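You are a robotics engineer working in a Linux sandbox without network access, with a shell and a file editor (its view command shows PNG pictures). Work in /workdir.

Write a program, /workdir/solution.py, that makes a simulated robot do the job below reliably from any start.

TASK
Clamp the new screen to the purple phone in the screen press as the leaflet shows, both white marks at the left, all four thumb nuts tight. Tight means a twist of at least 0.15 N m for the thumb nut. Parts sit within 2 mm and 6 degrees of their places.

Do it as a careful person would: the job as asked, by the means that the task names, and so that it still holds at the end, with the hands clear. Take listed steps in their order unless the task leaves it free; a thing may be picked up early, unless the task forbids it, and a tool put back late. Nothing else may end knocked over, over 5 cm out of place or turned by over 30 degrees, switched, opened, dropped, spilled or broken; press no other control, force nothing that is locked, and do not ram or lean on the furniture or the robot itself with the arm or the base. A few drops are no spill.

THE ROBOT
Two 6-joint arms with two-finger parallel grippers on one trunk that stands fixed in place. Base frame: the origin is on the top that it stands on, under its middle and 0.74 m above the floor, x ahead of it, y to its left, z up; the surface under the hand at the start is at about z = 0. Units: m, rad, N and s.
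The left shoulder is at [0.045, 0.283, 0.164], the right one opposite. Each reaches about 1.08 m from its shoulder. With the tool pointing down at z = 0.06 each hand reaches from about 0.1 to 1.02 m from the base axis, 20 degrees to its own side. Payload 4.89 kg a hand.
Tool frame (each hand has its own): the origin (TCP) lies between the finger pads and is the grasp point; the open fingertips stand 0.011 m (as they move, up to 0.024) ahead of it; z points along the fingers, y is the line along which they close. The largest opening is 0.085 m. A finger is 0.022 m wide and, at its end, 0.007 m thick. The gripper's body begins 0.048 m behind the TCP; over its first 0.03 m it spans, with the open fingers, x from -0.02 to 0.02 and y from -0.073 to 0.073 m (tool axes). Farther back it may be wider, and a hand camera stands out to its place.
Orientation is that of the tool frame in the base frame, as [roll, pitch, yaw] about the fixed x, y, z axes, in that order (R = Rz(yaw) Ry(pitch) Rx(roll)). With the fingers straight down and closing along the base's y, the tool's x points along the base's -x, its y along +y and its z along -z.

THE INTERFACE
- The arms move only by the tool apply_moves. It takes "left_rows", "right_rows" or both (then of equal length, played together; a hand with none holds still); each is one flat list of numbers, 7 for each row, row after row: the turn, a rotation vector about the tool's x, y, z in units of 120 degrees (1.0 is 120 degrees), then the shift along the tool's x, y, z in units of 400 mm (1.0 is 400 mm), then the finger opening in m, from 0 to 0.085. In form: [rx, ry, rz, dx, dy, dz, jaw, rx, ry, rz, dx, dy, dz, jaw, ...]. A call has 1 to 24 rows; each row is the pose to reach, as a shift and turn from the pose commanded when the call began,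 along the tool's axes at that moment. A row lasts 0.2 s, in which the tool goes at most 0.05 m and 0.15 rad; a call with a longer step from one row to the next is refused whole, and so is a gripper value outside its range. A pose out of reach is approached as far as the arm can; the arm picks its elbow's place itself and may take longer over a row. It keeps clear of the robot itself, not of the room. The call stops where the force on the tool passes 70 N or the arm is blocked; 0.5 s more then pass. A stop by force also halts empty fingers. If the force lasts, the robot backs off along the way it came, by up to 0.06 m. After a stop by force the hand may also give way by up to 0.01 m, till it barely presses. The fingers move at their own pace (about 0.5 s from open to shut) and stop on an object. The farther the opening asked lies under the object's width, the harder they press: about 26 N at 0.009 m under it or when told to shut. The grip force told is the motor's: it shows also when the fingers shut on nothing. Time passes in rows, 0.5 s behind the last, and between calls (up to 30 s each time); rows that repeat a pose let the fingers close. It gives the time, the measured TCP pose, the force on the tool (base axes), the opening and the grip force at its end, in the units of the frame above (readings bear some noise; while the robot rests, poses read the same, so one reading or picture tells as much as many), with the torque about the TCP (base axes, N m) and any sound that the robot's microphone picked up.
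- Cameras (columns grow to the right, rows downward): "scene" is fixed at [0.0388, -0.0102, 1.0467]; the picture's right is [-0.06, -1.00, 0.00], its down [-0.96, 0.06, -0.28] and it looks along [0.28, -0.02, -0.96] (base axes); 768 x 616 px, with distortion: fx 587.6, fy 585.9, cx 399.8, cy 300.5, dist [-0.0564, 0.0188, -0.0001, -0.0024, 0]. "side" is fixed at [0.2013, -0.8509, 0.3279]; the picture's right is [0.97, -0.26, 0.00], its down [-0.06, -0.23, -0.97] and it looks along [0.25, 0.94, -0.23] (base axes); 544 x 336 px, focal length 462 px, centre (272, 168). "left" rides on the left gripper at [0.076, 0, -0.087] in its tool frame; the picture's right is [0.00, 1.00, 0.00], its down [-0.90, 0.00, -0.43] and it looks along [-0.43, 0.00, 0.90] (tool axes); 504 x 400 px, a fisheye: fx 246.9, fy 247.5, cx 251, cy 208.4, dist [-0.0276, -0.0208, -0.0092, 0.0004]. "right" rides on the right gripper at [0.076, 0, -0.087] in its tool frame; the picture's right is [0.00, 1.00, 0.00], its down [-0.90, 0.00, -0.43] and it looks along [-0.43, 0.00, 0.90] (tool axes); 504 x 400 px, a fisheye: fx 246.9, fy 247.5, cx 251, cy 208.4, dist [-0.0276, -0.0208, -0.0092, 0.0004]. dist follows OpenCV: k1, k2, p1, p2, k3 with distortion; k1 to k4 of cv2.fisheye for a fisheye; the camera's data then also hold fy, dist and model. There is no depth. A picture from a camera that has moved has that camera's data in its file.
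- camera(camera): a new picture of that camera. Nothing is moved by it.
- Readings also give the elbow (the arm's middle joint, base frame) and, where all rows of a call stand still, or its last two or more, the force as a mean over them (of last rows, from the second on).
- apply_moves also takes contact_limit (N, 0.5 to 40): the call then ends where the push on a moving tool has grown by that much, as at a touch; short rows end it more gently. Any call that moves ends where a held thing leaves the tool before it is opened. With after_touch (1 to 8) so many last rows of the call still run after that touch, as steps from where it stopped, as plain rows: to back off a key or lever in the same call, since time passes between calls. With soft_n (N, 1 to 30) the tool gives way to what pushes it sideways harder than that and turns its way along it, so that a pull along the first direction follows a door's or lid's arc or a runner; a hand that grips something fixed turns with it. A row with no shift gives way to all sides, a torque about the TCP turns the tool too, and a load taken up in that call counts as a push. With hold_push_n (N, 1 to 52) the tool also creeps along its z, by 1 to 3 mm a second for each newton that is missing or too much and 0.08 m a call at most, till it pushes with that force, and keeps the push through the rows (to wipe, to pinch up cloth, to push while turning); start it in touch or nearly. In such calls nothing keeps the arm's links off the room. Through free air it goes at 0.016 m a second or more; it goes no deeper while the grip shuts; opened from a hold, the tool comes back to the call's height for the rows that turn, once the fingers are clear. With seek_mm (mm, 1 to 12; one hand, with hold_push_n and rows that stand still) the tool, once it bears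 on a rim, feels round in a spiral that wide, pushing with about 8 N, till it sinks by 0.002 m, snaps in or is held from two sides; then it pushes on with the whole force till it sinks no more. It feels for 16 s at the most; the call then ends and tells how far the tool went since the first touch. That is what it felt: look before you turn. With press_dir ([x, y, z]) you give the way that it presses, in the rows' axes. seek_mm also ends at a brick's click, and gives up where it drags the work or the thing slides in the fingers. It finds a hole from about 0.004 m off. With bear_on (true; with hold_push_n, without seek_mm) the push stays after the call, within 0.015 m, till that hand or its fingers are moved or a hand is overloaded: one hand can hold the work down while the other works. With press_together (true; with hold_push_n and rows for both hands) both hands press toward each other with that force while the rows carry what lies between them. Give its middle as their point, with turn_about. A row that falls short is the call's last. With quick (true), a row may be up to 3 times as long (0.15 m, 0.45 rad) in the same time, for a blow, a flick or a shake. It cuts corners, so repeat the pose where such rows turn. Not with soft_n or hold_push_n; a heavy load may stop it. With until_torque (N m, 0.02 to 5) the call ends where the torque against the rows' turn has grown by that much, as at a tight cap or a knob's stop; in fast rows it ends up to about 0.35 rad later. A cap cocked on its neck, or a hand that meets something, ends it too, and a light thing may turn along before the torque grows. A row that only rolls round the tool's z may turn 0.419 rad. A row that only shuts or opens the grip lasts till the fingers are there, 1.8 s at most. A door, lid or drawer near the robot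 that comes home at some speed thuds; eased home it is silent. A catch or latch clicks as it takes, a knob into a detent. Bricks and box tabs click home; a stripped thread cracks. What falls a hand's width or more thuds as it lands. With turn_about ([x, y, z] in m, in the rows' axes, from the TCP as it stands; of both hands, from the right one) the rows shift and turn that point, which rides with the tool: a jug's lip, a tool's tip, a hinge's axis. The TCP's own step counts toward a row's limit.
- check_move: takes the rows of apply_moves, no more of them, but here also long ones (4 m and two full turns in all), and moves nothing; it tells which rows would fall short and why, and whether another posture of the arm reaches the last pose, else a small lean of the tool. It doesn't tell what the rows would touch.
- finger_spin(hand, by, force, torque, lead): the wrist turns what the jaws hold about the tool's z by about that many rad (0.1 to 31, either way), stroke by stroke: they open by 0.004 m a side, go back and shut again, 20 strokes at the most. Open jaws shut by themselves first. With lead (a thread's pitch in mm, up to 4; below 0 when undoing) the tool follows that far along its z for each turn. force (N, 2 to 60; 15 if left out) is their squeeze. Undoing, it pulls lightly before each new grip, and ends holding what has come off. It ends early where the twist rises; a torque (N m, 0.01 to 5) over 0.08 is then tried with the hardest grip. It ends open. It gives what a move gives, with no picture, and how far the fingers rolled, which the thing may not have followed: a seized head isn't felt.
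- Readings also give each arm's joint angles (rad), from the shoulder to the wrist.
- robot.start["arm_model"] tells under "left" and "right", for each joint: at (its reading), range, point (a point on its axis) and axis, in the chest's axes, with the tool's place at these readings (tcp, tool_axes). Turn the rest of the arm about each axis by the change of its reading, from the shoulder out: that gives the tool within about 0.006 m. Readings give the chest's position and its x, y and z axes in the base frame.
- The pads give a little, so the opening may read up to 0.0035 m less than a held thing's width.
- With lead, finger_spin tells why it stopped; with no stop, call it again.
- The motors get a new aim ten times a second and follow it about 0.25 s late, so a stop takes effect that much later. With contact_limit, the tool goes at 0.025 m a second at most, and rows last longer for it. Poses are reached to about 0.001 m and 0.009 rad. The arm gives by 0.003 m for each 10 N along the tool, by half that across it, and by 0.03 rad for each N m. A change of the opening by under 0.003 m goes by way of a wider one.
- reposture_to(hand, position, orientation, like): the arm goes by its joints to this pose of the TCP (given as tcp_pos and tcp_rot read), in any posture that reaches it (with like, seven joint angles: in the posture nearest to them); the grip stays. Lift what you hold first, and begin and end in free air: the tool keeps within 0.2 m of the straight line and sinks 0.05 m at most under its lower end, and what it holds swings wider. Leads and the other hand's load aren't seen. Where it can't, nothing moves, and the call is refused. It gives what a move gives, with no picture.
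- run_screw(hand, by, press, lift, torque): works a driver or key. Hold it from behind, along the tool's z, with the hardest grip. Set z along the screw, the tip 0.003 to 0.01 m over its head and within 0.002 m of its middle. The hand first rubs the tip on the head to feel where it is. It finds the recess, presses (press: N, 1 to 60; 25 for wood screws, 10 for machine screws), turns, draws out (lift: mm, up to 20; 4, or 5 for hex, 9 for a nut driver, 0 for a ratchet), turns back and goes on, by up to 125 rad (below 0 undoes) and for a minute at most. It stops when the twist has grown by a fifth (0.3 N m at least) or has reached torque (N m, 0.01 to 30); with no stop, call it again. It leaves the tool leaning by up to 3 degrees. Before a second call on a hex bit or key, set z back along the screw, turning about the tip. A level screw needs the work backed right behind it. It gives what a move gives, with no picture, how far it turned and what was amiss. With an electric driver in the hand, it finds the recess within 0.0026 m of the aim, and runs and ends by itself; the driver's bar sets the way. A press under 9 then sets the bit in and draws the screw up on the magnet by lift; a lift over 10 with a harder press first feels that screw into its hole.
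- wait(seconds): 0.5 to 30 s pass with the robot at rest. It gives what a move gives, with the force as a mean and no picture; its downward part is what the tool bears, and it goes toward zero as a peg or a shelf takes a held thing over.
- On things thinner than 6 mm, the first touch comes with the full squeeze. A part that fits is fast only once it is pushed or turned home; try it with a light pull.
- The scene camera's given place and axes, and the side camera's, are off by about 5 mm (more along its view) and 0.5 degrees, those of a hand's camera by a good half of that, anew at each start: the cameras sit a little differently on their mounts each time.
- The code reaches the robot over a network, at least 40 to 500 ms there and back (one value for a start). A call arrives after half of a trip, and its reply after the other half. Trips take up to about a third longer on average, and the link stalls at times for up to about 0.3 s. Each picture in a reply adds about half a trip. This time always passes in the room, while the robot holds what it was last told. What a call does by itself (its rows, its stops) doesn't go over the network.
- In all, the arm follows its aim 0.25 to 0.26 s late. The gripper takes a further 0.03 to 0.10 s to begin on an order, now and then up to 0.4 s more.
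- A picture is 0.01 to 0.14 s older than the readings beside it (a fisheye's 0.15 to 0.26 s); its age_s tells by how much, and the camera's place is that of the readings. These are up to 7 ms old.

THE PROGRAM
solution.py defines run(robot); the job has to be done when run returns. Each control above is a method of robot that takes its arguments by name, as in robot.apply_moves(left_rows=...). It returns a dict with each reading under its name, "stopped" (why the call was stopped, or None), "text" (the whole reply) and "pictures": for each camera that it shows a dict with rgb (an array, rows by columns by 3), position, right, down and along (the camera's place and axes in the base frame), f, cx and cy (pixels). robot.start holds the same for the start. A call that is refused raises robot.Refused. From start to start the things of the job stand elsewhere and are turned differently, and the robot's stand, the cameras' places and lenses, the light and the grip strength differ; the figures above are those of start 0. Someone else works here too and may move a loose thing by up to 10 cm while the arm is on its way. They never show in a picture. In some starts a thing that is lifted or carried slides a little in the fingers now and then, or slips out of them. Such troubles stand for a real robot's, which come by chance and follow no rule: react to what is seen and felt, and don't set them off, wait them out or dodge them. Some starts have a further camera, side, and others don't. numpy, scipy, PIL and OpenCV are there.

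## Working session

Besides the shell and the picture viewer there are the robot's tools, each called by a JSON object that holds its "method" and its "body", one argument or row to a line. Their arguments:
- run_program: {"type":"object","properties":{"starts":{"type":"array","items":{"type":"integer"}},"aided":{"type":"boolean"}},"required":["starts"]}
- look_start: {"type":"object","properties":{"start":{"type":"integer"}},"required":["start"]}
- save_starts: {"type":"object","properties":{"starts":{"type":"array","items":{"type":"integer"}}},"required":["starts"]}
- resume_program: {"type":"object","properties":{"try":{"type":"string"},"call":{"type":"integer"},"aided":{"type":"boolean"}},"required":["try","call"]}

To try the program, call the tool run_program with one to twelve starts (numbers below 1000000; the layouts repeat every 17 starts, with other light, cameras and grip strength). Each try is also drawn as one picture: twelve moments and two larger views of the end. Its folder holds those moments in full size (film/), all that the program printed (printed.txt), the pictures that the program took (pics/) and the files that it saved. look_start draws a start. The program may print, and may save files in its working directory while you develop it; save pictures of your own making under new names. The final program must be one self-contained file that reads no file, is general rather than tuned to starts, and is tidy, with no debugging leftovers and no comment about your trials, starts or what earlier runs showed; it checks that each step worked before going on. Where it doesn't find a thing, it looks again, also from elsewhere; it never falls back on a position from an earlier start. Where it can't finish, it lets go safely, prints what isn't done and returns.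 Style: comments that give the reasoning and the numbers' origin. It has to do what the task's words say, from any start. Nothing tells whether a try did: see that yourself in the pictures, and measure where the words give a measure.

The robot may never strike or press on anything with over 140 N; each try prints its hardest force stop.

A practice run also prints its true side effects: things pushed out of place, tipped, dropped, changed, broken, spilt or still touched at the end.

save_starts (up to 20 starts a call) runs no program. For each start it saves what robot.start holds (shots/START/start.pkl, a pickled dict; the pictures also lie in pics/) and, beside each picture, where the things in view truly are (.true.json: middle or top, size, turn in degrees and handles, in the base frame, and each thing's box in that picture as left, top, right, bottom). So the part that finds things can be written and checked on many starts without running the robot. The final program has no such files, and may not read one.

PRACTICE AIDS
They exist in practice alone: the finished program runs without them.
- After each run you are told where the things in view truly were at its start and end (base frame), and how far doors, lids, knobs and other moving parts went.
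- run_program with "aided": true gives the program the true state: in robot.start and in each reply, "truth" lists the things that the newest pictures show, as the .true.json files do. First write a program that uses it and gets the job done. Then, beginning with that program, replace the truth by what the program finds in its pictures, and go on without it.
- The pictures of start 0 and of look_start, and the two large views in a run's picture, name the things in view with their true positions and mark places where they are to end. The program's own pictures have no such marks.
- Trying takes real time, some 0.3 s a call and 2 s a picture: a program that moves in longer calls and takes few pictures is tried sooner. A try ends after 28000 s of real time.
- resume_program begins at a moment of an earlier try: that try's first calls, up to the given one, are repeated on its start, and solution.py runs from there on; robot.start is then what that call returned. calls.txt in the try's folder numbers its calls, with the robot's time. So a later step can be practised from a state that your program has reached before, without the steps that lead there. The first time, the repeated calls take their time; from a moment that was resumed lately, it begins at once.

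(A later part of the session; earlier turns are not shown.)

```bash
cd /workdir && cat src/22_fallen.py src/25_bench.py
```

```text
# --------------------------------------------------------------------------------------
# Finding a part that has fallen, and may lie on anything and any way up
# --------------------------------------------------------------------------------------
def likeness(view, kind):
    """Per pixel, how far it may belong to such a part. Bare metal mirrors the room, so it is
    known only by having no strong colour; a screen is black but for its glare."""
    maps = colour_maps(view.tone)
    if kind in COLOUR:
        return maps[COLOUR[kind]]
    plain = 1 - np.max([maps[name] for name in ('red', 'orange', 'yellow', 'blue')], 0)
    if kind == 'screen':
        return plain * np.maximum(ramp(-view.tone[..., 2], 0.6, 1.0), 0.4 * maps['grey'])
    return plain * (1 - maps['dark'] * (kind == 'plate'))


def silhouette_fit(kind, view, like, smooth, centres, axes, margin):
    """For trial poses (middles and axes), how well the part's colour fills its silhouette and
    changes across that, judged `margin` to either side. 1 is a perfect fit."""
    length, width, height = SIZE[kind]
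    camera, rim = view.pose, outline(kind, 16 if kind in RINGS else 28)

    def pixels(local):
        spots = view.pixels(camera.into(local @ axes.transpose(0, 2, 1) + centres[:, None]))
        whole = np.clip(np.rint(spots), 0, np.array(like.shape[::-1]) - 1).astype(int)
        return (whole[..., 1], whole[..., 0]), view.shows(spots)

    # The silhouette runs through that corner of the rim's cross-section which lies farthest
    # in the direction (out, up) that is square to the line of sight.
    section = [(0, NUT_HUB), (0, height), (width / 2 - HUB_RADIUS, 0)] if kind == 'nut' else [(0, 0), (0, height)]
    inset, level = np.subtract(section, (0, height / 2)).T
    eye = np.einsum('nij,ni->nj', axes, camera.p - centres)
    up = ((rim[:, :2] * rim[:, 2:]).sum(1) - eye[:, :2] @ rim[:, 2:].T) * np.sign(eye[:, 2:])
    out, up = [part / np.hypot(eye[:, 2:], up) for part in (np.abs(eye[:, 2:]), up)]
    k = (up[..., None] * level - out[..., None] * inset).argmax(-1)
    (inner, seen), (outer, seen_too) = [
        pixels(np.dstack([rim[:, :2] + (d * out - inset[k])[..., None] * rim[:, 2:], level[k] + d * up]))
        for d in (-margin, margin)]
    change = 1 - np.exp(-np.linalg.norm((view.tone[inner] - view.tone[outer]) * [2, 2, 1], axis=-1) / 0.3)
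    body, shown = pixels(corners(np.linspace(-0.35, 0.35, 3 if kind in RINGS else 7) * length,
                                 np.array([-0.25, 0, 0.25]) * width, [0]))
    fill = like[body] * (smooth[body] if kind == 'plate' else 1)
    if kind == 'phone':                             # its battery is darker than its ends
        light = view.tone[body][..., 2].reshape(-1, 7, 3)
        fill *= ramp(np.median(light[:, [0, -1]], (1, 2)) - light[:, 2:5].mean((1, 2)), -0.3, 0.4)[:, None]
    # What is out of sight counts as a middling fit.
    return np.where(seen & seen_too, like[inner] * change, 0.4).mean(1) * np.where(shown, fill, 0.7).mean(1)


def search(kind, views, centre, radius):
    """(fit, pose) of the distinct rough poses within `radius` of a spot that suit the views, best
    first. Random trials are bred: the best of each neighbourhood gets ever nearer offspring."""
    random = np.random.default_rng(0)
    length, width, height = SIZE[kind]
    likes = [likeness(view, kind) for view in views]
    smooth = [1 - ramp(cv2.morphologyEx(view.tone[..., 2], cv2.MORPH_GRADIENT, np.ones((7, 7))), 0.1, 0.3)
              for view in views]
    # The first trials lie where all views show the part's colour.
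    centres = random.uniform([-radius, -radius, 0.002], [radius, radius, 0.055], (150000, 3)) + centre * [1, 1, 0]
    odds = 1e-9 + np.prod([np.where(view.shows(spots), map_coordinates(cv2.blur(like, (9, 9)), spots.T[::-1], order=0), 0.3)
                           for view, like in zip(views, likes) for spots in [view.project(centres)]], 0)
    count = 12000 if kind in SLABS else 5000
    centres = centres[random.choice(len(centres), count, p=odds / odds.sum())]
    tilts = (0.2, 0.15, 0) if kind in SLABS else (1.5, 0.2, 0) if kind == 'bar' else (1.5, 1.5, 0)
    axes = (Rotation.from_rotvec(np.outer(random.uniform(0, 2 * np.pi, count), UP))
            * Rotation.from_rotvec(random.normal(0, tilts, (count, 3))))
    for margin in np.geomspace(0.008 if kind in SLABS else 0.004, 0.0012, 16):
        fits = np.mean([silhouette_fit(kind, *maps, centres, axes.as_matrix(), margin)
                        for maps in zip(views, likes, smooth)], 0)
        order = np.argsort(-fits)
        _, first = np.unique(np.floor(centres[order, :2] / (0.4 * width)), axis=0, return_index=True)
        best = order[np.sort(first)[:40]]
        found = [(fits[k], Pose(centres[k], axes[k].as_matrix())) for k in best]
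        parents = np.repeat(best, 30)
        steps = margin * random.uniform(0.1, 0.9, (len(parents), 1)) * random.normal(size=(len(parents), 6))
        steps[::30] = 0
        centres = centres[parents] + steps[:, :3]
        axes = axes[parents] * Rotation.from_rotvec(3 * steps[:, 3:] / [width, length, length])
    return [(fit, pose @ Pose([0, 0, -height / 2])) for k, (fit, pose) in enumerate(found)
            if all(pose.apart(other) > 0.5 * width for _, other in found[:k])]


def guesses(kind, rough, ground):
    """(pose, spread, steady) for the ways in which a part found at a rough pose may lie:
    propped on something, or steady on the ground on a face or on its edge."""
    _, width, height = SIZE[kind]
    centre, half = middle(kind, rough).p, Pose([0, 0, -height / 2])
    lying, standing = [Pose.flat(*centre[:2], ground + size / 2, rough.yaw) for size in (height, width)]
    if kind in RINGS:
        yield rough, (0.003, 0.003, 0.003, 0.3, 0.3, 1e-5), False
        for roll in (0, np.pi)[:1 + (kind == 'nut')]:
            yield lying @ rolled(roll) @ half, (0.003, 0.003, 0.0002, 1e-5, 1e-5, 1e-5), True
        for yaw in np.arange(8 if kind == 'nut' else 4) * np.pi / 4:
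            yield standing @ Pose.flat(0, 0, 0, yaw) @ rolled(np.pi / 2) @ half, (0.003, 0.0002, 0.003, 1e-5, 0.3, 1e-5), True
        return
    yield lying @ half, (0.004, 0.004, 0.0003, 1e-5, 1e-5, 0.05), True
    if kind in SLABS:
        yield rough, (0.004, 0.004, 0.004, 0.15, 0.1, 0.05), False
        return
    yield standing @ rolled(np.pi / 2) @ half, (0.004, 0.0005, 0.004, 1e-5, 0.05, 1e-5), True
    pitched = Pose.flat(*centre, rough.yaw) @ Pose([0, 0, 0], turn([0, -np.arcsin(rough.R[2, 0]), 0]))
    for roll in np.arange(-1, 3) * np.pi / 4:
        yield pitched @ rolled(roll) @ half, (0.004, 0.004, 0.004, 0.1, 0.05, 0.05), False


def pin_down(kind, views, rough, ground):
    """(pose, share, steady) of the guess whose edges suit all the views best. A steady one has
    fewer numbers to fit, for which it is allowed a tenth of the share."""
    model = 'plate' if kind == 'phone' else kind    # the rim alone, whichever face is up
    fits = [(*measure(views, model, guess, spread, reaches=(6, 4, 3, 2)), steady)
            for guess, spread, steady in guesses(kind, rough, ground)]
    pose, share, steady = max(fits, key=lambda fit: fit[1] + 0.1 * fit[2])
    return pose, share, steady and share > 0.55


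def flipped(kind, pose):
    """The pose of a part turned over where it lies."""
    return middle(kind, pose) @ rolled(np.pi) @ Pose([0, 0, -SIZE[kind][2] / 2])


def marked_way(kind, views, pose):
    """A phone's or screen's pose with its white mark at -x, and the share of its print's edges
    that agree. Glare can pass for the mark by its brightness, but not by its four edges."""
    ways = [pose, pose @ HALF_TURN]
    if kind == 'phone':
        return max((measure(views, kind, way) for way in ways), key=lambda fit: fit[1])
    shares = [measure(views, 'screen mark', way, (0.001, 0.001) + (1e-5,) * 4, reaches=(4, 3, 2))[1] for way in ways]
    return ways[np.argmax(shares)], max(shares)


# --------------------------------------------------------------------------------------
# What is known of the bench
# --------------------------------------------------------------------------------------
class Trouble(Exception):
    """A step didn't work; the message says what was seen or felt."""


class Box:
    """A block given by its ranges of x, y and z in a frame."""

    def __init__(self, frame, xs, ys, zs):
        self.corners = frame.out(corners(xs, ys, zs))
        self.centre = Pose(self.corners.mean(0), frame.R)
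        self.half = np.ptp([xs, ys, zs], axis=1) / 2
        self.top = self.corners[:, 2].max()

    @staticmethod
    def standing(frame, size):
        return Box(frame, (-size[0] / 2, size[0] / 2), (-size[1] / 2, size[1] / 2), (0, size[2]))

    def distance(self, points):
        over = np.abs(self.centre.into(points)) - self.half
        return np.linalg.norm(np.maximum(over, 0), axis=-1) + np.minimum(over.max(-1), 0)


class Part:
    def __init__(self, kind, pose, score=0.0, grain=np.inf):
        self.kind, self.pose, self.score = kind, pose, score
        self.grain = grain                          # metres a pixel in the view that showed it
        self.examined = False                       # just seen from several sides
        self.askew = False                          # propped up, on its edge or upside down

    @property
    def box(self):
        return Box.standing(self.pose, SIZE[self.kind])


class Bench:
    def __init__(self, frame, leaflet):
        self.frame = frame
        self.furniture = [Box(frame, xs, ys, (0, height)) for xs, ys, height in FURNITURE.values()]
        # An unseen leaflet is given all the room behind the mats that it might take.
        half = LEAFLET_HALF if leaflet else 0.31
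        sheet = (leaflet or frame.moved([0.18, 0, 0])) @ Pose([0, 0, 0], turn([0, np.arctan2(LEAFLET_DEPTH, LEAFLET_TOP), 0]))
        self.furniture.append(Box(sheet, (0, 0.12), (-half, half), (0, np.hypot(LEAFLET_DEPTH, LEAFLET_TOP))))
        self.mats = [Box.standing(frame.moved([0, y, 0]), SIZE['mat']) for y in (-MAT_OFFSET, MAT_OFFSET)]
        self.mats += [Box.standing(frame.moved([x, y, 0]), RISER)
                      for x in (-RISER_OFFSET, RISER_OFFSET) for y in (-MAT_OFFSET, MAT_OFFSET)]
        self.press = None
        self.loose = []                             # parts, in the base frame
        self.fitted = []                            # parts, in the press's frame

    def missing(self, kind):
        return COUNT[kind] - sum(part.kind == kind for part in self.fitted)

    def seats(self, kind):
        """The free places for a part of this kind, in the press's frame."""
        spots = STUDS if kind in RINGS else [(x, 0) for x, _ in STUDS[::2]] if kind == 'bar' else [(0, 0)]
        if kind == 'screen':                        # the recess of the phone as that lies
            spots = [self.fitted[0].pose.p[:2]]
        seats = [Pose.flat(x, y, SEAT[kind], np.pi / 2 * (kind == 'bar')) for x, y in spots]
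        return [seat for seat in seats if all(part.kind != kind or part.pose.apart(seat) > 0.02 for part in self.fitted)]

    def press_boxes(self):
        if self.press is None:
            return []
        (xo, yo), press = NEST_OUTER, self.press
        return ([Box.standing(press, SIZE['press'])]
                + [Box(press, (s * NEST_ARM_END, s * xo), (-yo, yo), (0, NEST_TOP)) for s in (1, -1)]
                + [Box.standing(press @ Pose.flat(x, y), (0.006, 0.006, STUD_TOP)) for x, y in STUDS]
                + [Part(part.kind, press @ part.pose).box for part in self.fitted])

    def low_things(self, but=None):
        return self.mats + self.press_boxes() + [part.box for part in self.loose if part is not but]

    def ground(self, point):
        """The height that a small part would lie on at this place."""
        under = [box.top for box in self.mats + self.press_boxes() if box.half[:2].min() > 0.02
                 and box.distance(np.r_[point[:2], box.centre.p[2]]) < 0]
        return max(under, default=0.0)

    def region(self, centre=None, radius=np.inf):
        """Ranges of x and y: the worktop, or its share round a centre."""
        centre = self.frame.p if centre is None else centre
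        return [(max(low + origin, at - radius), min(high + origin, at + radius))
                for (low, high), origin, at in zip(WORKTOP, self.frame.p, centre)]

    def clutter_mask(self, view):
        return view.masked([box.corners for box in self.furniture[2:] if box.distance(view.pose.p) > 0.05])

    def spot_press(self, view, centre=None, radius=np.inf, hidden=None):
        """(score, pose) of the press in this view, either way round, or None."""
        found = match(view, 'press', *self.region(centre, radius), 0.0, hidden, least=0.4)
        return found[0] if found else None

    def notice(self, view, centre=None, radius=np.inf):
        """Bring the list of loose parts up to date with a view. Where it shows the bench at
        least about as finely as earlier views did, its word counts."""
        xs, ys = self.region(centre, radius)
        if xs[0] >= xs[1] or ys[0] >= ys[1]:
            return
        hidden = self.clutter_mask(view)
        # The nest's black corners would pass for nuts, and fitted parts for loose ones.
        without_press = view.masked([box.corners for box in self.press_boxes()[1:]], hidden)
        grey = any(self.missing(kind) for kind in ('phone', 'screen', 'plate'))
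        seen = []
        for kind in ['plate'] * grey + [kind for kind in ('pad', 'bar') + RINGS if self.missing(kind)]:
            for score, pose in match(view, kind, xs, ys, RISER[2] * (kind in SLABS), without_press):
                pose = view.lowered(pose, self.ground(pose.p), SIZE[kind][2])
                name, pose = tell_slab(view, pose) if kind == 'plate' else (kind, pose)
                # Bare metal between the nest's corners looks a little like a grey slab.
                doubtful = kind == 'plate' and score < 0.72 and pose.apart(self.press) < 0.07
                if self.missing(name) and not doubtful:
                    seen.append(Part(name, pose, score, view.grain(pose.p)))
        for part in list(self.loose):
            x, y, _ = part.pose.p
            in_sight = view.shows(view.project(part.box.corners), without_press).mean() > 0.8
            renewed = any(new.pose.apart(part.pose) < 0.02 for new in seen)
            if (xs[0] < x < xs[1] and ys[0] < y < ys[1] and (in_sight or renewed)
                    and view.grain(part.pose.p) < max(1.3 * part.grain, 0.0013)):
                self.loose.remove(part)
        self.loose += [new for new in seen if all(new.pose.apart(old.pose) > 0.02 for old in self.loose)]
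        # What is printed on a slab looks a little like a small part.
        slabs = [part for part in self.loose if part.kind in SLABS]
        self.loose = [part for part in self.loose if part.kind in SLABS or part.score > 0.75 or all(
            outside(*slab.pose.into(part.pose.p)[:2], slab.kind) > 0.003 for slab in slabs)]
```

```bash
cd /workdir && cat src/30_motion.py
```

```text
# --------------------------------------------------------------------------------------
# Moving one arm
# --------------------------------------------------------------------------------------
OPEN = 0.085
CAMERA_AXIS = np.array([-0.43, 0.0, 0.9028])
CAMERA_MOUNT = Pose([0.0762, 0, -0.0867], np.array([[0, 1, 0], np.cross(CAMERA_AXIS, [0, 1, 0]), CAMERA_AXIS]).T)


class Arm:
    def __init__(self, robot, side):
        self.robot, self.side, self.link = robot, side, Linkage(side)
        self.mount = CAMERA_MOUNT
        self.opening = OPEN                         # as last ordered
        self.out = UP                               # the way back from where it has gone down
        self.load = None                            # the held part, in the tool frame
        self.load_seen = None                       # its pose there as the camera gave it
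        self.read(robot.start)

    def read(self, reply):
        position, angles, force, self.gap = [
            reply[f'{self.side}_{name}'] for name in ('tcp_pos', 'tcp_rot', 'wrist_force', 'finger_gap')]
        self.tool = Pose(position, Rotation.from_euler('xyz', angles).as_matrix())
        self.force = np.array(force)
        return reply

    @property
    def config(self):
        return self.link.config(self.tool)

    @property
    def holding(self):
        return self.gap > 0.004

    def play(self, poses, **options):
        """One row for each pose. Rows count from the measured pose, so each call also takes out
        what the joints' friction left over from the last one. Tells why it stopped, if it did."""
        rows = []
        for pose in poses:
            step = self.tool.inverse() @ pose
            rows += [*turn_of(step.R) / np.radians(120), *step.p / 0.4, self.opening]
        rows = {self.side + '_rows': [float(value) for value in rows]}
        stopped = self.read(self.robot.apply_moves(**rows, **options))['stopped']
        if self.load and not self.holding:
            raise Trouble(f'the {self.load.kind} slipped out of the fingers')
        return stopped

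    def slide(self, goal, stride=0.02, **options):
        """A short way in a straight line."""
        shift, spin = goal.p - self.tool.p, turn_of(self.tool.R.T @ goal.R)
        count = int(min(24, max(np.linalg.norm(shift) / stride, np.linalg.norm(spin) / 0.1) + 1))
        return self.play([Pose(self.tool.p + shift * s, self.tool.R @ turn(spin * s))
                          for s in np.arange(1, count + 1) / count], **options)

    def settle(self, goal, within=0.0007):
        """The joints stick, leaving up to 6 mm after a move; a few corrections leave under 1 mm."""
        for gain in (1.0, 0.8, 0.7, 0.6) + (0.8, 0.6) * 3 * (within < 0.0006):
            level = abs((self.tool.p - goal.p)[2]) < max(within, 0.001)
            if level and self.tool.apart(goal) < within and np.abs(turn_of(self.tool.R.T @ goal.R)).max() < 0.01:
                break
            self.slide(self.towards(goal, gain))

    def towards(self, goal, gain=1.0):
        """The aim for a correction. The wrist's joints move in jumps of 0.009 rad, so asking
        for less than half of that would only make them hunt."""
        miss = self.tool.inverse() @ goal
        spin = turn_of(miss.R)
        return self.tool.nudged(gain * np.r_[miss.p, spin * (np.abs(spin) > 0.006)])

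    def set_jaws(self, opening):
        self.opening = opening
        self.play([self.tool] * 2)

    def rest(self):
        """Half a second at rest, which outlasts a picture's age. Gives the mean force."""
        self.read(self.robot.wait(seconds=0.5))
        return self.force


# --------------------------------------------------------------------------------------
# Keeping clear of the room, the trunk and the other arm
# --------------------------------------------------------------------------------------
TRAVEL = 0.115                  # TCP height at which fingers and load clear the finished press
FLOOR = 0.074                   # nothing of the hand or its load dips under this on the way
# The robot refuses poses whose balls come nearer than about this to its own links, its
# other arm and its trunk. The last margin covers the furniture's uncertain place.
OWN_GAP, ARM_GAP, TRUNK_GAP, ROOM_GAP = 0.040, 0.045, 0.012, 0.008
STRIDES = np.array([0.5, 1.0, 1.0, 0.2, 0.2, 0.06])  # what a change of configuration costs


def upright(roll):
    """Waypoints: configurations with the fingers down, to pass through or to wait in."""
    return corners(np.arange(-1.75, 2.0, 0.35), (0.16, 0.26, 0.38, 0.52), (0.22, 0.34, 0.48, 0.64),
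                   [0], [np.pi / 2], [roll])


def carried(opening, load=None):
    """Balls round the hand and what it holds, in the tool frame."""
    if load is None:
        return hand_balls(opening)
    length, width, height = SIZE[load.kind]
    spots = load.pose.out(corners(np.linspace(-0.5, 0.5, 5) * (length - 0.008),
                                  np.array([-0.5, 0.5]) * (width - 0.008), [height / 2]))
    return np.vstack([hand_balls(opening), np.c_[spots, np.full(len(spots), 0.007)]])


class Planner:
    def __init__(self, bench, arms):
        self.bench, self.arms = bench, arms

    def other(self, arm):
        return self.arms[arm is self.arms[0]]

    @staticmethod
    def hand(arm):
        return carried(arm.gap if arm.load else arm.opening, arm.load)

    def body(self, arm):
        centres, radii = arm.link.balls(arm.config, self.hand(arm))
        return centres[0], radii

    def margins(self, arm, configs, hand, both=False):
        """Per configuration, the room left beyond the margins: to the robot itself and to the
        furniture. Unless `both`, the other arm is taken to be out of the way, but for its foot."""
        configs = np.atleast_2d(configs)
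        allowed = np.isfinite(configs).all(1)
        configs = np.nan_to_num(configs)
        centres, radii = arm.link.balls(configs, hand)
        others, other_radii = self.body(self.other(arm))
        count = None if both else Linkage.FOOT
        moving, outer, inner = slice(Linkage.FOOT, None), slice(Linkage.OUTER, None), slice(Linkage.INNER)
        links = slice(Linkage.INNER, -len(hand))
        own = [ball_gap(centres[:, outer], radii[outer], centres[:, inner], radii[inner]) - OWN_GAP,
               ball_gap(centres, radii, others[:count], other_radii[:count]) - ARM_GAP,
               ball_gap(centres, radii, TRUNK[:, :3], TRUNK[:, 3]) - TRUNK_GAP]
        room = [(box.distance(centres[:, moving]) - radii[moving]).min(1) - ROOM_GAP for box in self.bench.furniture]
        room.append((centres[:, links, 2] - radii[links]).min(1) - FLOOR)
        return np.min(own, 0), np.where(allowed & arm.link.in_range(configs), np.min(room, 0), -1.0)

    def slack(self, arm, configs, hand, both=False):
        return np.minimum(*self.margins(arm, configs, hand, both))

    def cost(self, arm, poses, opening, gap=np.inf, load=None):
        """How awkward it is to work at these tool poses, where the hand has that gap to the low
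        things; infinite if it can't be done. The weights make a close shave by 5 mm count as
        much as a lean of a radian or a long way round."""
        configs = np.array([arm.link.config(pose) for pose in poses])
        own, room = self.margins(arm, configs, carried(opening, load))
        # The robot guards against touching itself, so there a near miss is worth a last try.
        if min(room.min(), own.min() + 0.012, own[-1]) < 0:
            return np.inf
        slack = min(own.min(), room.min())
        across = (poses[0].p * arm.link.mirror)[1]              # into the other arm's half
        return (30 * max(0.025 - slack, 0) + 200 * (max(-slack, 0) + max(0.004 - gap, 0))
                + np.arccos(min(-poses[0].R[2, 2], 1)) + 3 * max(across - 0.12, 0)
                + 0.4 * np.linalg.norm((configs[-1] - arm.config) * STRIDES))

    @staticmethod
    def line(arm, start, end):
        """Configurations along a straight line, a row apart: 0.04 m and 0.13 rad at most."""
        count = 1
        while True:
            configs = np.linspace(start, end, count + 1)
            places, axes = arm.link.frames(configs)[-2:]
            turns = np.arccos(np.clip(((axes[1:] * axes[:-1]).sum((1, 2)) - 1) / 2, -1, 1))
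            excess = max(np.linalg.norm(np.diff(places, axis=0), axis=1).max() / 0.04, turns.max() / 0.13)
            if excess <= 1:
                return configs
            count = int(count * excess) + 1

    def passable(self, arm, start, end, hand, both):
        configs = self.line(arm, start, end)
        configs = np.linspace(start, end, 2 * len(configs) - 1)
        slack = self.slack(arm, configs, hand, both)
        places, axes = arm.link.frames(configs)[-2:]
        lowest = (places[:, 2:] + axes[:, 2] @ hand[:, :3].T - hand[:, 3]).min(1)
        # On its way the hand strays by some 8 mm, but a tight start or goal must be left or reached.
        return (slack.min() > min(0.012, slack[0], slack[-1]) - 0.002
                and lowest.min() > min(FLOOR, lowest[0] - 0.002))

    def route(self, arm, goal, both):
        """Configurations to pass on the way to the configuration `goal`, or None. The shortest
        way in hops between waypoints is checked, a blocked hop struck out, and so on."""
        start, hand = arm.config, self.hand(arm)
        if self.slack(arm, goal, hand, both)[0] < 0:
            return None
        if self.passable(arm, start, goal, hand, both):
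            return [start, goal]
        near = corners((-0.2, 0, 0.2), (-0.07, 0, 0.07), (0, 0.08), [0], [0], [0])
        nodes = np.vstack([start + near, goal + near, upright(start[5]), upright(goal[5])])
        nodes = np.vstack([start, goal, nodes[self.slack(arm, nodes, hand, both) > 0.015]])
        lengths = np.linalg.norm((nodes[:, None] - nodes) * STRIDES, axis=-1)
        lengths += 3 * lengths ** 2 + 0.04
        verdicts = {(0, 1): False}

        def clear(i, j):
            if (i, j) not in verdicts:
                verdicts[i, j] = self.passable(arm, nodes[i], nodes[j], hand, both)
            return verdicts[i, j]

        for _ in range(120):
            total, before = dijkstra(lengths, indices=0, return_predecessors=True)
            if np.isinf(total[1]):
                break
            path = [1]
            while path[0]:
                path.insert(0, before[path[0]])
            blocked = next((hop for hop in zip(path, path[1:]) if not clear(*hop)), None)
            if blocked is None:
                short = [0]
                while short[-1] != 1:
                    short.append(next(j for j in path[::-1] if j != short[-1] and clear(short[-1], j)))
                return nodes[short]
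            lengths[blocked] = 0
        return None

    def follow(self, arm, route):
        """Leg by leg, so that the motors' lag cuts no corner."""
        for end in route[1:]:
            while True:
                configs = self.line(arm, arm.config, end)[1:]
                poses = [arm.link.pose(config) for config in configs[:22]]     # under half a turn a call
                stopped = arm.play(poses)
                if stopped or np.linalg.norm(arm.tool.p - poses[-1].p) > 0.02:
                    raise Trouble(f'the {arm.side} arm fell short on its way ({stopped or "out of reach"})')
                if len(configs) <= 22:
                    break

    def refuges(self, arm, centres, radii):
        """Up to four waypoints well away from these balls, best first; none if the arm is so
        already. Its shoulder can't get far, so there a small gap has to do."""
        hand = self.hand(arm)
        spots = upright(arm.config[5])
        spots = np.vstack([arm.config, spots[self.slack(arm, spots, hand) > 0.02]])
        own, own_radii = arm.link.balls(spots, hand)
        inner, outer = slice(Linkage.FOOT, Linkage.INNER), slice(Linkage.INNER, None)
        near, far = np.array([[ball_gap(balls[None, some], own_radii[some], centres, radii)[0]
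                               for some in (inner, outer)] for balls in own]).T
        if near[0] > 0.065 and far[0] > 0.09:
            return []
        merit = (np.minimum(far, 0.22) + 8 * np.minimum(np.minimum(near, far), 0.07)
                 - 0.12 * np.linalg.norm((spots - spots[0]) * STRIDES, axis=1))
        return [spots[k] for k in np.argsort(-merit)[:4] if merit[k] > merit[0] + 0.01]

    def stand_aside(self, arm, centres, radii):
        """Take an arm away from these balls. False if all ways are blocked."""
        spots = self.refuges(arm, centres, radii)
        for spot in spots:
            route = self.route(arm, spot, True)
            if route is not None:
                self.follow(arm, route)
                return True
        return not spots

    def swept(self, arm, route, then=()):
        """The balls of an arm all along a route and at some further tool poses."""
        configs = [np.linspace(a, b, 4)[1:] for a, b in zip(route, route[1:])] + [arm.link.config(p) for p in then]
        centres, radii = arm.link.balls(np.vstack(configs), self.hand(arm))
        return centres.reshape(-1, 3), np.tile(radii, len(centres))

    def travel(self, arm, pose, then=()):
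        """Take an arm to a tool pose, after clearing the other from its way and from the
        poses that it will work at `then`."""
        goal, other = arm.link.config(pose), self.other(arm)
        route = self.route(arm, goal, False)
        if route is not None:
            needed = self.swept(arm, route, then)
            if not self.stand_aside(other, *needed):        # then this arm has to give way first
                self.stand_aside(arm, *self.swept(other, [other.config, self.refuges(other, *needed)[0]]))
                self.stand_aside(other, *needed)
            route = self.route(arm, goal, True)
        if route is None:
            raise Trouble(f'no clear way for the {arm.side} arm')
        self.follow(arm, route)
```

```bash
cd /workdir && cat src/35_grips.py
```

```text
# --------------------------------------------------------------------------------------
# Choosing grips
# --------------------------------------------------------------------------------------
# Height of the shut fingertips over a part's underside: low enough to hold it well, high
# enough to clear what it is set on. The 2 mm screen is safe only with the tips a bit below it.
TIP_HEIGHT = {'phone': 0.0015, 'screen': -0.001, 'pad': 0.0, 'plate': 0.0015,
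              'bar': 0.0025, 'buffer': 0.0025, 'nut': 0.003}
SPARE = 0.014                   # of opening: 7 mm on each side of a part
LEANS = (0.0, 0.3, -0.3, 0.55, -0.55, 0.8, -0.8)
# With the tips on the bench, the camera comes near it at the first lean, the wrist at the
# second, and a knuckle at this roll.
LEAN_RANGE, MOST_ROLL = (-0.8, 0.92), 0.75
# Places (x, y, and depth behind the tip) on a finger's pad by which an askew part may be held.
PAD_SPOTS = corners((0, -0.005, 0.005, -0.009, 0.009), [0], (0.007, 0.004, 0.0015))

# A way to take a part. `hold` is the tool's pose in the part's frame, `out` the direction from
# which the hand comes. A grip isn't direct where it can't bring the part to a seat, so that the
# part has to be set down and taken anew.
Grip = namedtuple('Grip', 'cost arm hold out opening direct')
NO_GRIP = Grip(np.inf, None, None, None, None, False)


def opening_for(kind):
    return SIZE[kind][1] + SPARE


def span(kind, hold):
    """A part's size between the fingers: its width, or its height if held by its faces."""
    return SIZE[kind][2 if abs(hold.R[2, 1]) > 0.7 else 1]


def holds(kind, lean):
    """Holds of a part that lies flat, across its width. A leaning finger holds by its lower
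    corner. A bar is light enough to be taken off its middle."""
    headings = np.arange(16) * np.pi / 8 if kind in RINGS else (0, np.pi)
    corner = [-0.007 * np.sign(lean), 0, tip_reach(SIZE[kind][1])]
    height = TIP_HEIGHT[kind] + 0.004 * abs(np.sin(lean))
    for heading, x in itertools.product(headings, (0, 0.025, -0.025) if kind == 'bar' else [0]):
        axes = tool_axes(heading, lean)
        yield Pose([x, 0, height] - axes @ corner, axes)


def askew_axes(part):
    """Tool axes whose closing line runs across a part's width or its faces, and is nearer to
    level than to upright."""
    _, across, up = part.pose.R.T
    lines = [across]
    if part.kind in RINGS:
        level = across if abs(up[2]) > 0.99 else np.cross(UP, up) / np.linalg.norm(np.cross(UP, up))
        lines = [turn(up * k * np.pi / 8) @ level for k in range(8)]
    for line, sign, lean in itertools.product(lines + [up], (1, -1), (0, 0.35, -0.35, 0.7) + LEAN_RANGE):
        x, y, z = sign * line
        if abs(z) < 0.72:
            yield tool_axes(np.arctan2(x, -y), lean, -np.arcsin(z))


def righting(kind, up):
    """(tilt left over, lean, roll) of the tool's attitude that brings a held part nearest to
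    upright; `up` is that part's z axis in the tool frame."""
    options = []
    for x, y, z in [up] if kind in MARKED + ('nut',) else [up, -up]:
        lean = np.clip(np.arctan2(x, -z), *LEAN_RANGE) * (abs(y) < 0.7)
        roll = np.clip(-np.arctan2(y, np.hypot(x, z)), -MOST_ROLL, MOST_ROLL)
        options.append((np.arccos(np.clip(tool_axes(0, lean, roll)[2] @ [x, y, z], -1, 1)), lean, roll))
    return min(options)


def alike(kind, pose):
    """The poses in which a part is as good as in this one."""
    count = 12 if kind in RINGS else 1 if kind in MARKED else 2
    return [pose @ Pose.flat(0, 0, 0, 2 * np.pi * k / count) for k in range(count)]


def steepest(axes):
    """The direction nearest to straight up in which open fingers slide off a part."""
    direction = UP - axes[2, 1] * axes[:, 1]
    return direction / np.linalg.norm(direction)


def headroom(pose, load=None):
    """How far the tool is under the height at which it travels; a tilted load may hang low."""
    balls = carried(0.07, load)
    return max(TRAVEL - pose.p[2], FLOOR + 0.012 - (pose.out(balls[:, :3])[:, 2] - balls[:, 3]).min())


def way_up(pose, direction=UP, load=None):
    """Poses from this one along a direction up to the travelling height."""
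    length = max(headroom(pose, load), 0.02) / direction[2]
    return [pose.moved(direction * length * share) for share in (0, 0.3, 0.65, 1)]


def all_round(pose):
    """A tool pose at other turns about its own axis, as when it spins a nut."""
    return [pose @ Pose.flat(0, 0, 0, angle) for angle in (-np.pi / 2, np.pi / 2, np.pi)]


def hand_gap(places, axes, opening, boxes):
    """For each place of the TCP, the least gap between the hand and these boxes."""
    hand = hand_balls(opening)
    balls = places[..., None, :] + hand[:, :3] @ axes.T
    near = [box for box in boxes if box.distance(places).min() < 0.17]
    return np.min([box.distance(balls) - hand[:, 3] for box in near] or [np.ones(balls.shape[:-1])], (0, -1))


class Chooser:
    """Picks the arm and the tool poses that leave the most room."""

    def __init__(self, bench, planner):
        self.bench, self.planner = bench, planner
        self.failed = []                            # (arm, tool pose) of grips that didn't work

    def above(self, foot, but=None):
        """The low things that fingers could meet beside a part standing at this height."""
        return [box for box in self.bench.low_things(but) if box.top > foot + 0.0025]

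    def failures(self, arm, pose):
        return sum(other is arm and tried.apart(pose) < 0.02 and np.linalg.norm(turn_of(tried.R.T @ pose.R)) < 0.5
                   for other, tried in self.failed)

    def pick_cost(self, arm, part, hold, low):
        pose, opening = part.pose @ hold, opening_for(part.kind)
        gap = hand_gap(pose.p, pose.R, opening, low)
        if part.examined and gap < -0.001:
            return np.inf
        return (self.planner.cost(arm, way_up(pose, -pose.R[:, 2]), opening, gap) + self.failures(arm, pose)
                + 20 * abs(hold.p[0]) * (part.kind == 'bar'))

    def place_cost(self, arm, load, pose, low):
        tool, opening = pose @ load.pose.inverse(), span(load.kind, load.pose.inverse()) + SPARE
        return self.planner.cost(arm, way_up(tool, UP, load), opening, hand_gap(tool.p, tool.R, opening, low), load)

    def placing(self, arm, load, seats):
        """(cost, seat) of the best of these places for a held part."""
        options = [(np.inf, None)]
        for seat in seats:
            low = self.above(seat.p[2])
            options += [(self.place_cost(arm, load, pose, low), pose) for pose in alike(load.kind, seat)]
        return min(options, key=lambda option: option[0])

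    def picking(self, part, seats, leans=LEANS):
        """The best grip of a part that lies flat."""
        best, low = NO_GRIP, self.above(part.pose.p[2], part)
        for lean, arm in itertools.product(leans, self.planner.arms):
            if abs(lean) > best.cost:
                break
            options = sorted(((self.pick_cost(arm, part, hold, low), hold) for hold in holds(part.kind, lean)),
                             key=lambda option: option[0])
            for cost, hold in options[:1 if part.kind in RINGS else None]:
                if cost < best.cost:
                    spinnable = part.kind != 'nut' or lean == 0
                    onward = self.placing(arm, Part(part.kind, hold.inverse()), seats)[0] if spinnable else np.inf
                    if cost + min(onward, 3) < best.cost:
                        out = -part.pose.R @ hold.R[:, 2]
                        best = Grip(cost + min(onward, 3), arm, hold, out, opening_for(part.kind), onward < 3)
        return best

    def rescuing(self, part):
        """The best grip of a part that lies askew or in a tight place: clear of all around it,
        well on the pads, near the part's middle, and leaning so that the wrist can right it."""
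        kind, centre = part.kind, middle(part.kind, part.pose)
        things = self.bench.low_things(part) + [Box(self.bench.frame, (-1, 1), (-1, 1), (-1, 0))]
        itself = [part.box] * (kind not in RINGS)
        along = np.repeat([0] if kind in RINGS else np.linspace(-0.045, 0.045, 7), len(PAD_SPOTS))
        pads = np.resize(PAD_SPOTS, (len(along), 3))
        best = NO_GRIP
        for axes in askew_axes(part):
            size, out = span(kind, part.pose.inverse() @ Pose(centre.p, axes)), steepest(axes)
            tilt = righting(kind, axes.T @ centre.R[:, 2])[0]
            places = centre.out(np.outer(along, [1, 0, 0])) + (pads * [-1, 1, 1] - [0, 0, tip_reach(size)]) @ axes.T
            # A slab that is turned over ends on its far end, and must not fall against the hand.
            wanted = -0.045 * np.sign(axes[:, 2] @ centre.R[:, 0]) * (kind in SLABS and tilt > 0.8)
            weakness = 60 * abs(pads[:, 0]) + 150 * (0.007 - pads[:, 2]) + (60 if wanted else 12) * abs(along - wanted)
            shut = hand_gap(places, axes, size, things)
            for spare in (SPARE, SPARE / 2):
                way = places + np.linspace(0, 0.045, 6)[:, None, None] * out
                gaps = np.minimum(hand_gap(way, axes, size + spare, things + itself).min(0), shut)
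                # A part that is let go past the upright falls back as it was.
                costs = (weakness + 3 * tilt + 2 * (tilt > 1.5) + 50 * (SPARE - spare)
                         + np.where(gaps < -0.002, np.inf, 200 * np.maximum(0.002 - gaps, 0)))
                pose = Pose(places[costs.argmin()], axes)
                for arm in self.planner.arms if costs.min() < best.cost else ():
                    cost = costs.min() + self.failures(arm, pose) + self.planner.cost(arm, way_up(pose, out), size + spare)
                    if cost < best.cost:
                        best = Grip(cost, arm, part.pose.inverse() @ pose, out, size + spare, False)
        return best

    def resting_place(self, arm, seats):
        """(release, rest): the pose at which the arm lets its load go over a bare spot, as nearly
        upright as the wrist allows, and the one in which it should come to lie. From there some
        arm can take it upright to a seat."""
        load, (length, _, height) = arm.load, SIZE[arm.load.kind]
        tilt, lean, roll = righting(load.kind, load.pose.R[:, 2])
        hand = hand_balls(span(load.kind, load.pose.inverse()) + SPARE)
        low, (xs, ys) = self.above(0.0), self.bench.region()
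        spots = corners(np.arange(xs[0] + 0.12, xs[1], 0.025), np.arange(*ys, 0.025), [0])
        room = np.min([box.distance(spots) for box in self.bench.low_things() + self.bench.furniture], 0)
        spots = spots[room > length / 2 + 0.025]
        order = np.linalg.norm(spots - self.bench.press.p, axis=1) + 0.5 * np.linalg.norm(spots - arm.tool.p, axis=1)
        best = (np.inf, None, None)
        for spot in spots[np.argsort(order)[:180:3]]:
            options = []
            for heading in np.arange(8) * np.pi / 4:
                axes = tool_axes(heading, lean, roll)
                held = Part(load.kind, Pose([0, 0, 0], axes) @ load.pose)
                lowest = min(held.box.corners[:, 2].min(), (hand[:, :3] @ axes[2] - hand[:, 3]).min() + 0.001)
                # Let go at a tilt, a long part comes down about its lower end.
                ends = held.box.centre.p - held.pose.R[:, 2] * length / 2 * np.tan(min(tilt, 1.6) / 2)
                release = held.pose.moved(spot - [*ends[:2], lowest])
                options.append((self.place_cost(arm, load, release, low), release))
            cost, release = min(options, key=lambda option: option[0])
            if cost < best[0]:
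                rest = Pose.flat(*spot, np.arctan2(-release.R[0, 1], release.R[1, 1]))
                onward = self.picking(Part(load.kind, rest), seats, [0.0])
                if onward.direct and cost + onward.cost < best[0]:
                    best = (cost + onward.cost, release, rest)
            if best[0] < 1.5 + np.hypot(lean, roll):
                break
        return best[1:]

    def viewpoints(self, point, distance, arms):
        """(cost, arm, tool pose) with the point that far along the tool's axis, best first."""
        options = []
        for arm, heading, lean in itertools.product(arms, np.arange(8) * np.pi / 4, (0.0, 0.35, -0.35, 0.7)):
            axes = tool_axes(heading, lean)
            pose = Pose(point - axes[:, 2] * distance / np.cos(lean), axes)
            options.append((self.planner.cost(arm, [pose], OPEN), arm, pose))
        return sorted((option for option in options if np.isfinite(option[0])), key=lambda option: option[0])

    def stations(self, spot, arm):
        """(cost, arm, tool pose) for views of a spot on the bench from up to three sides."""
        chosen = []
        for option in self.viewpoints(np.r_[spot[:2], 0.02], 0.10, [arm]):
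            if len(chosen) < 3 and all(abs(wrap(option[2].yaw - pose.yaw)) > 1.3 for _, _, pose in chosen):
                chosen.append(option)
        return chosen
```

```bash
cd /workdir && cat src/37_sight.py
```

```text
# --------------------------------------------------------------------------------------
# Looking
# --------------------------------------------------------------------------------------
# How far a pose may differ from its guess (shifts, then turns, in the part's axes).
HELD = (0.002, 0.0002, 0.0006, 0.005, 0.015, 0.004)     # the pads fix it across its width
SLID = (0.008, 0.0005, 0.004, 0.02, 0.2, 0.01)
SEATED = (0.002, 0.002, 0.0005, 1e-5, 1e-5, 0.005)
PRESS_AT_REST = (0.0015, 0.0015, 1e-5, 1e-5, 1e-5, 0.012)
# Of its edges, over 0.6 agree where a part is, and under 0.35 where it isn't.
PRESENT = 0.5


def held_pose(view, kind, guess):
    """(pose, share) of a part in the fingers: near the guess, unless a pose farther off fits
    clearly better. A ring is too small to tell its tilt or its depth."""
    snug, loose = [spread[:2] + (0.0006, 1e-5, 1e-5, 1e-5) if kind in RINGS else spread for spread in (HELD, SLID)]
    near, far = measure([view], kind, guess, snug), measure([view], kind, guess, loose, reaches=(12, 8, 5, 3, 2, 2))
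    return far if far[1] > near[1] + 0.15 else near


class Cameras:
    def __init__(self, robot, arms):
        self.robot, self.arms = robot, {arm.side: arm for arm in arms}
        self.names = [name for name in ('scene', 'left', 'right') if name in robot.start['pictures']]
        self.shifts = {}                            # corrections of the fixed camera's place
        self.beige = {}

    def view(self, name, picture):
        """The picture with the robot's own body masked out."""
        arm = self.arms.get(name)
        view = View(picture, arm, arm and arm.tool)
        view.given = view.given.moved(self.shifts.get(name, 0))
        balls = [TRUNK]
        for other in self.arms.values():
            centres, radii = other.link.balls(other.config, hand_balls(other.gap))
            balls.append(np.c_[centres[0], radii][:Linkage.OUTER if other is arm else None])
        fingers = [arm.tool.out(solid) for solid in finger_solids(arm.gap)] if arm else []
        view.hidden = view.masked([ball[:3] + ball[3] * BALL_SKIN for ball in np.vstack(balls)] + fingers)
        self.beige[name] = view.balance(self.beige.get(name))
        return view

    def look(self, name):
        self.arms.get(name, self.arms['left']).rest()
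        return self.view(name, self.robot.camera(camera=name)['pictures'][name])

    def find_bench(self, views):
        """The bench as placed by the mats, or None. A view may take one mat for the other, so
        the views vote; the hands' nearer cameras count most and set the fixed one right."""
        seen = [(name, score * (3 if view.arm else 1), pose) for name, view in views.items()
                for score, pose in match(view, 'mats', (0.15, 0.5), (-0.45, 0.45), 0.0, least=0.3)]
        groups = [[other for other in seen if other[2].apart(one[2]) < 0.03] for one in seen]
        group = max(groups, key=lambda group: (len(group), sum(weight for _, weight, _ in group)), default=[])
        if len(group) < 2:
            return None
        centre = np.average([pose.p for _, _, pose in group], 0, [weight for _, weight, _ in group])
        for name, _, pose in group:
            if name not in self.arms:
                self.shifts[name] = centre - pose.p
                views[name].given = views[name].given.moved(centre - pose.p)
        return Bench(Pose(centre), find_leaflet(views.values(), Pose(centre)))


class Lookout:
    """Keeps what is known of the bench up to date, moving the hands' cameras as needed."""

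    def __init__(self, cameras, chooser):
        self.cameras, self.chooser = cameras, chooser
        self.bench, self.planner = chooser.bench, chooser.planner
        self.label_known = False
        self.last_seen = {}                         # where to begin a search for each kind
        self.doubts = {}                            # kinds that may lie askew, with spots to examine

    def spots(self, near):
        """A spot, then a dozen more that cover the worktop, the nearest first."""
        (x0, x1), (y0, y1) = self.bench.region()
        grid = corners(np.linspace(x0 + 0.15, x1 - 0.11, 3), np.linspace(y0 + 0.13, y1 - 0.13, 4), [0])
        return [near * [1, 1, 0], *grid[np.argsort(np.linalg.norm(grid - near, axis=1))]]

    def inwards(self, spot):
        """Where to stand for a spot: over it, else ever nearer to the mats."""
        return [spot + share * (self.bench.frame.p - spot) for share in (0, 0.15, 0.3, 0.6)]

    def sweep(self, near):
        """Yields ever more views of the worktop: the fixed camera's, now that the arms stand
        elsewhere, then the hands' from 0.3 m up or more, beginning round the point `near`."""
        yield self.cameras.look('scene'), None
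        for spot in self.spots(near):
            options = (self.chooser.viewpoints(stand, height, self.planner.arms)
                       for stand in self.inwards(spot) for height in (0.22, 0.32))
            for _, arm, pose in next(filter(None, options), [])[:1]:
                self.planner.travel(arm, pose)
                yield self.cameras.look(arm.side), spot

    def circle(self, stations):
        views = []
        for _, arm, pose in stations:
            arm.opening = OPEN
            self.planner.travel(arm, pose)
            views.append(self.cameras.look(arm.side))
        return views

    def surround(self, spot):
        """Close views of a spot from at least two sides, if there are such."""
        for stand in self.inwards(spot * [1, 1, 0]):
            stations = min((self.chooser.stations(stand, arm) for arm in self.planner.arms),
                           key=lambda chosen: sum(cost - 3 for cost, _, _ in chosen))
            if len(stations) > 1:
                return self.circle(stations)
        return []

    # ---- the press ----
    def find_press(self, views):
        """The press's rough pose from these views, else from further ones."""
        found = [self.bench.spot_press(view, hidden=self.bench.clutter_mask(view)) for view in views]
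        further = (self.bench.spot_press(view) for view, _ in self.sweep(self.bench.frame.p))
        best = max(filter(None, found), key=lambda one: one[0], default=None) or next(filter(None, further), None)
        if best is None:
            raise Trouble("the press can't be found")
        self.bench.press = best[1]

    def press_near(self, view, hidden=None):
        """The press's rough pose, if its shape shows within 0.13 m of its last place."""
        last = self.bench.press
        found = self.bench.spot_press(view, last.p, 0.13, hidden)
        return found and Pose.flat(*found[1].p, last.yaw + wrap(found[1].yaw - last.yaw, np.pi))

    def track_press(self, view, load=None):
        """Measure the press anew. It stands loose, so where its edges aren't near their last
        place, its shape is sought farther off."""
        bench, last = self.bench, self.bench.press
        kind = 'filled press' if bench.fitted else 'press'
        covers = [Part(part.kind, last @ part.pose) for part in bench.fitted if part.kind not in SLABS]
        covers += [Part(load.kind, view.tool @ load.pose)] if load else []
        hidden = view.masked([Box.standing(part.pose, np.add(SIZE[part.kind], [0.004, 0.004, 0])).corners
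                              for part in covers])
        pose, share = measure([view], kind, last, PRESS_AT_REST, hidden)
        guess = self.press_near(view, hidden) if share < 0.6 else None
        if guess:
            pose, share = max((pose, share), measure([view], kind, guess, LYING, hidden), key=lambda fit: fit[1])
        if share < 0.45:
            raise Trouble("the press doesn't show where it was")
        bench.press = pose

    def calibrate(self, arm):
        """View the empty press from three sides. That sets the arm's camera right, and the first
        time it also tells on which side the press's label is."""
        views = self.circle(self.chooser.stations(self.bench.press.p, arm))
        if len(views) < 2:                          # this arm can only fetch parts for the other
            return
        for view in views:
            self.bench.press = self.press_near(view) or self.bench.press
        press, share = calibrate(arm, views, self.bench.press)
        if share < 0.5:
            raise Trouble(f"the {arm.side} camera's views of the press don't agree")
        contrast = 1.0 if self.label_known else sum(label_contrast(view, press) for view in views)
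        if abs(contrast) < 0.05:
            raise Trouble("the press's label doesn't show")
        self.bench.press, self.label_known = press if contrast > 0 else press @ HALF_TURN, True
        for view in views:
            self.bench.notice(view, press.p, 0.17)

    # ---- loose parts ----
    def sightings(self, kind, near):
        """Yields the loose parts of this kind, the best seen first, then those that further
        views show."""
        views, told = self.sweep(near), []
        while True:
            parts = [part for part in self.bench.loose
                     if part.kind == kind and all(part.pose.apart(pose) > 0.03 for pose in told)]
            if parts:
                best = max(parts, key=lambda part: part.score)
                told.append(best.pose)
                yield best
                continue
            view, spot = next(views, (None, None))
            if view is None:
                return
            self.bench.notice(view, spot, np.inf if spot is None else 0.26)

    def doubt(self, kind, spot):
        """Note a spot near which a part may lie askew. From then on, one look from above isn't
        trusted for any part of that kind."""
        self.doubts.setdefault(kind, []).append(spot)

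    def candidate(self, kind):
        """The loose part of this kind to take next; it is searched for if none is known."""
        near = self.last_seen.get(kind, self.bench.press.p)
        parts = self.sightings(kind, near)
        if kind in self.doubts:
            leads = self.doubts[kind]
            spots = itertools.chain((leads.pop() for _ in range(len(leads))), (part.pose.p for part in parts),
                                    self.spots(self.bench.press.p))
            parts = (self.examine(kind, spot) for spot in spots)
        part = next(filter(None, parts), None)
        if part is None:
            self.doubt(kind, near)
            raise Trouble(f"a {kind} can't be found")
        return part

    def locate(self, arm, part):
        """Measure a part from close by. It may have been moved by 0.1 m since it was seen."""
        view, kind = self.cameras.look(arm.side), part.kind
        self.bench.notice(view, part.pose.p, 0.13)
        near = [other for other in self.bench.loose if other.kind == kind and other.pose.apart(part.pose) < 0.18]
        found = min(near, key=lambda other: other.pose.apart(part.pose), default=None)
        if found is None:
            raise Trouble(f'the {kind} is no longer where it was seen')
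        found.pose, share = measure([view], kind, found.pose)
        if kind in MARKED:
            found.pose, share = marked_way(kind, [view], found.pose)
        if share < PRESENT and found.pose.apart(part.pose) < 0.03:
            self.doubt(kind, found.pose.p)
            raise Trouble(f"the {kind}'s edges aren't those of one that lies flat")
        return found

    def recognise(self, kind, views, spot):
        """The loose parts of this kind that the views show near a spot, however they lie."""
        bench, parts = self.bench, []
        fitted = [middle(part.kind, bench.press @ part.pose).p for part in bench.fitted if part.kind == kind]
        for fit, rough in search(kind, views, spot, 0.16)[:COUNT[kind] + 1]:
            centre = middle(kind, rough)
            if fit < 0.52 or any(np.linalg.norm(centre.p - other) < 0.010 for other in fitted):
                continue
            ground = max(bench.ground(centre.out([x * SIZE[kind][0], 0, 0])) for x in (-0.3, 0, 0.3))
            pose, share, steady = pin_down(kind, views, rough, ground)
            if kind in MARKED:
                marked, mark_share = marked_way(kind, views, pose)
                pose = flipped(kind, pose) if steady and mark_share < 0.35 else marked if steady else pose
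            part = Part(kind, pose, fit + share, 0.0)
            part.askew = not steady or pose.R[2, 2] < 0.99
            parts += [part] * int(share > 0.25)
        return parts

    def examine(self, kind, spot):
        """Look all round a spot for parts of this kind. Gives the one to take first: an askew
        one, or the nearest. One far off the spot is looked at again from close by."""
        bench, part = self.bench, None
        for _ in range(2):
            views, centre = self.surround(spot), Pose(spot)
            if not views:
                break
            for seat in bench.seats(kind) if centre.apart(bench.press) < 0.12 else ():
                seen, share = self.seated(views, Part(kind, seat))
                if share > 0.6 and seen.apart(seat) < 0.003:
                    bench.fitted.append(Part(kind, seat))
                    raise Trouble(f'the {kind} is in its place after all')
            found = sorted(self.recognise(kind, views, spot), key=lambda part: (not part.askew, part.pose.apart(centre)))
            bench.loose = found + [old for old in bench.loose if (old.kind != kind or old.pose.apart(centre) > 0.1)
                                   and all(old.pose.apart(new.pose) > 0.015 for new in found)]
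            part = found[0] if found else None
            if part is None or part.pose.apart(centre) < 0.06:
                break
            spot = part.pose.p
        if part:
            part.examined = True
        return part

    # ---- parts in the hand and in the press ----
    def note_load(self, arm):
        """See how the part looks in the fingers before it is lifted. This close, the camera is
        off by a millimetre, so later pictures count only by how they differ from this one."""
        pose, share = held_pose(self.cameras.look(arm.side), arm.load.kind, arm.tool @ arm.load.pose)
        arm.load_seen = arm.tool.inverse() @ pose if share > 0.4 else arm.load.pose
        if np.linalg.norm(arm.load_seen.p - arm.load.pose.p) > 0.003:   # the fingers pushed it
            arm.load.pose = arm.load_seen

    def check_load(self, arm):
        """Measure whether the part has slid in the fingers, and the press under it."""
        view = self.cameras.look(arm.side)
        pose, share = held_pose(view, arm.load.kind, arm.tool @ arm.load_seen)
        seen = arm.tool.inverse() @ pose
        slide = arm.load_seen.inverse() @ seen
        if share > 0.4 and (np.linalg.norm(slide.p) > 0.0008 or np.linalg.norm(turn_of(slide.R)) > 0.025):
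            arm.load.pose, arm.load_seen = arm.load.pose @ slide, seen
        self.track_press(view, arm.load)

    def seated(self, views, part):
        """(pose in the press's frame, share) of a part in its seat. A seated screen's edges
        can't be told from the phone's rim, but its mark can."""
        model = 'screen mark' if part.kind == 'screen' else part.kind
        pose, share = measure(views, model, self.bench.press @ part.pose, SEATED, reaches=(5, 3, 2, 2))
        return self.bench.press.inverse() @ pose, share

    def verify(self, arm, part):
        """See that a part which was felt to go home is there now that the hand has left it.
        Gives where it is; one that doesn't show counts as loose again."""
        view = self.cameras.look(arm.side)
        self.track_press(view)
        seen, share = self.seated([view], part)
        if share < PRESENT:
            self.bench.fitted.remove(part)
            self.doubt(part.kind, self.bench.press.out(part.pose.p))
            raise Trouble(f"the {part.kind} doesn't show in its place")
        if part.kind == 'phone' and seen.apart(part.pose) < 0.0015:
            part.pose = Pose.flat(*np.clip(seen.p[:2], -0.0005, 0.0005), SEAT['phone'])
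        return seen
```

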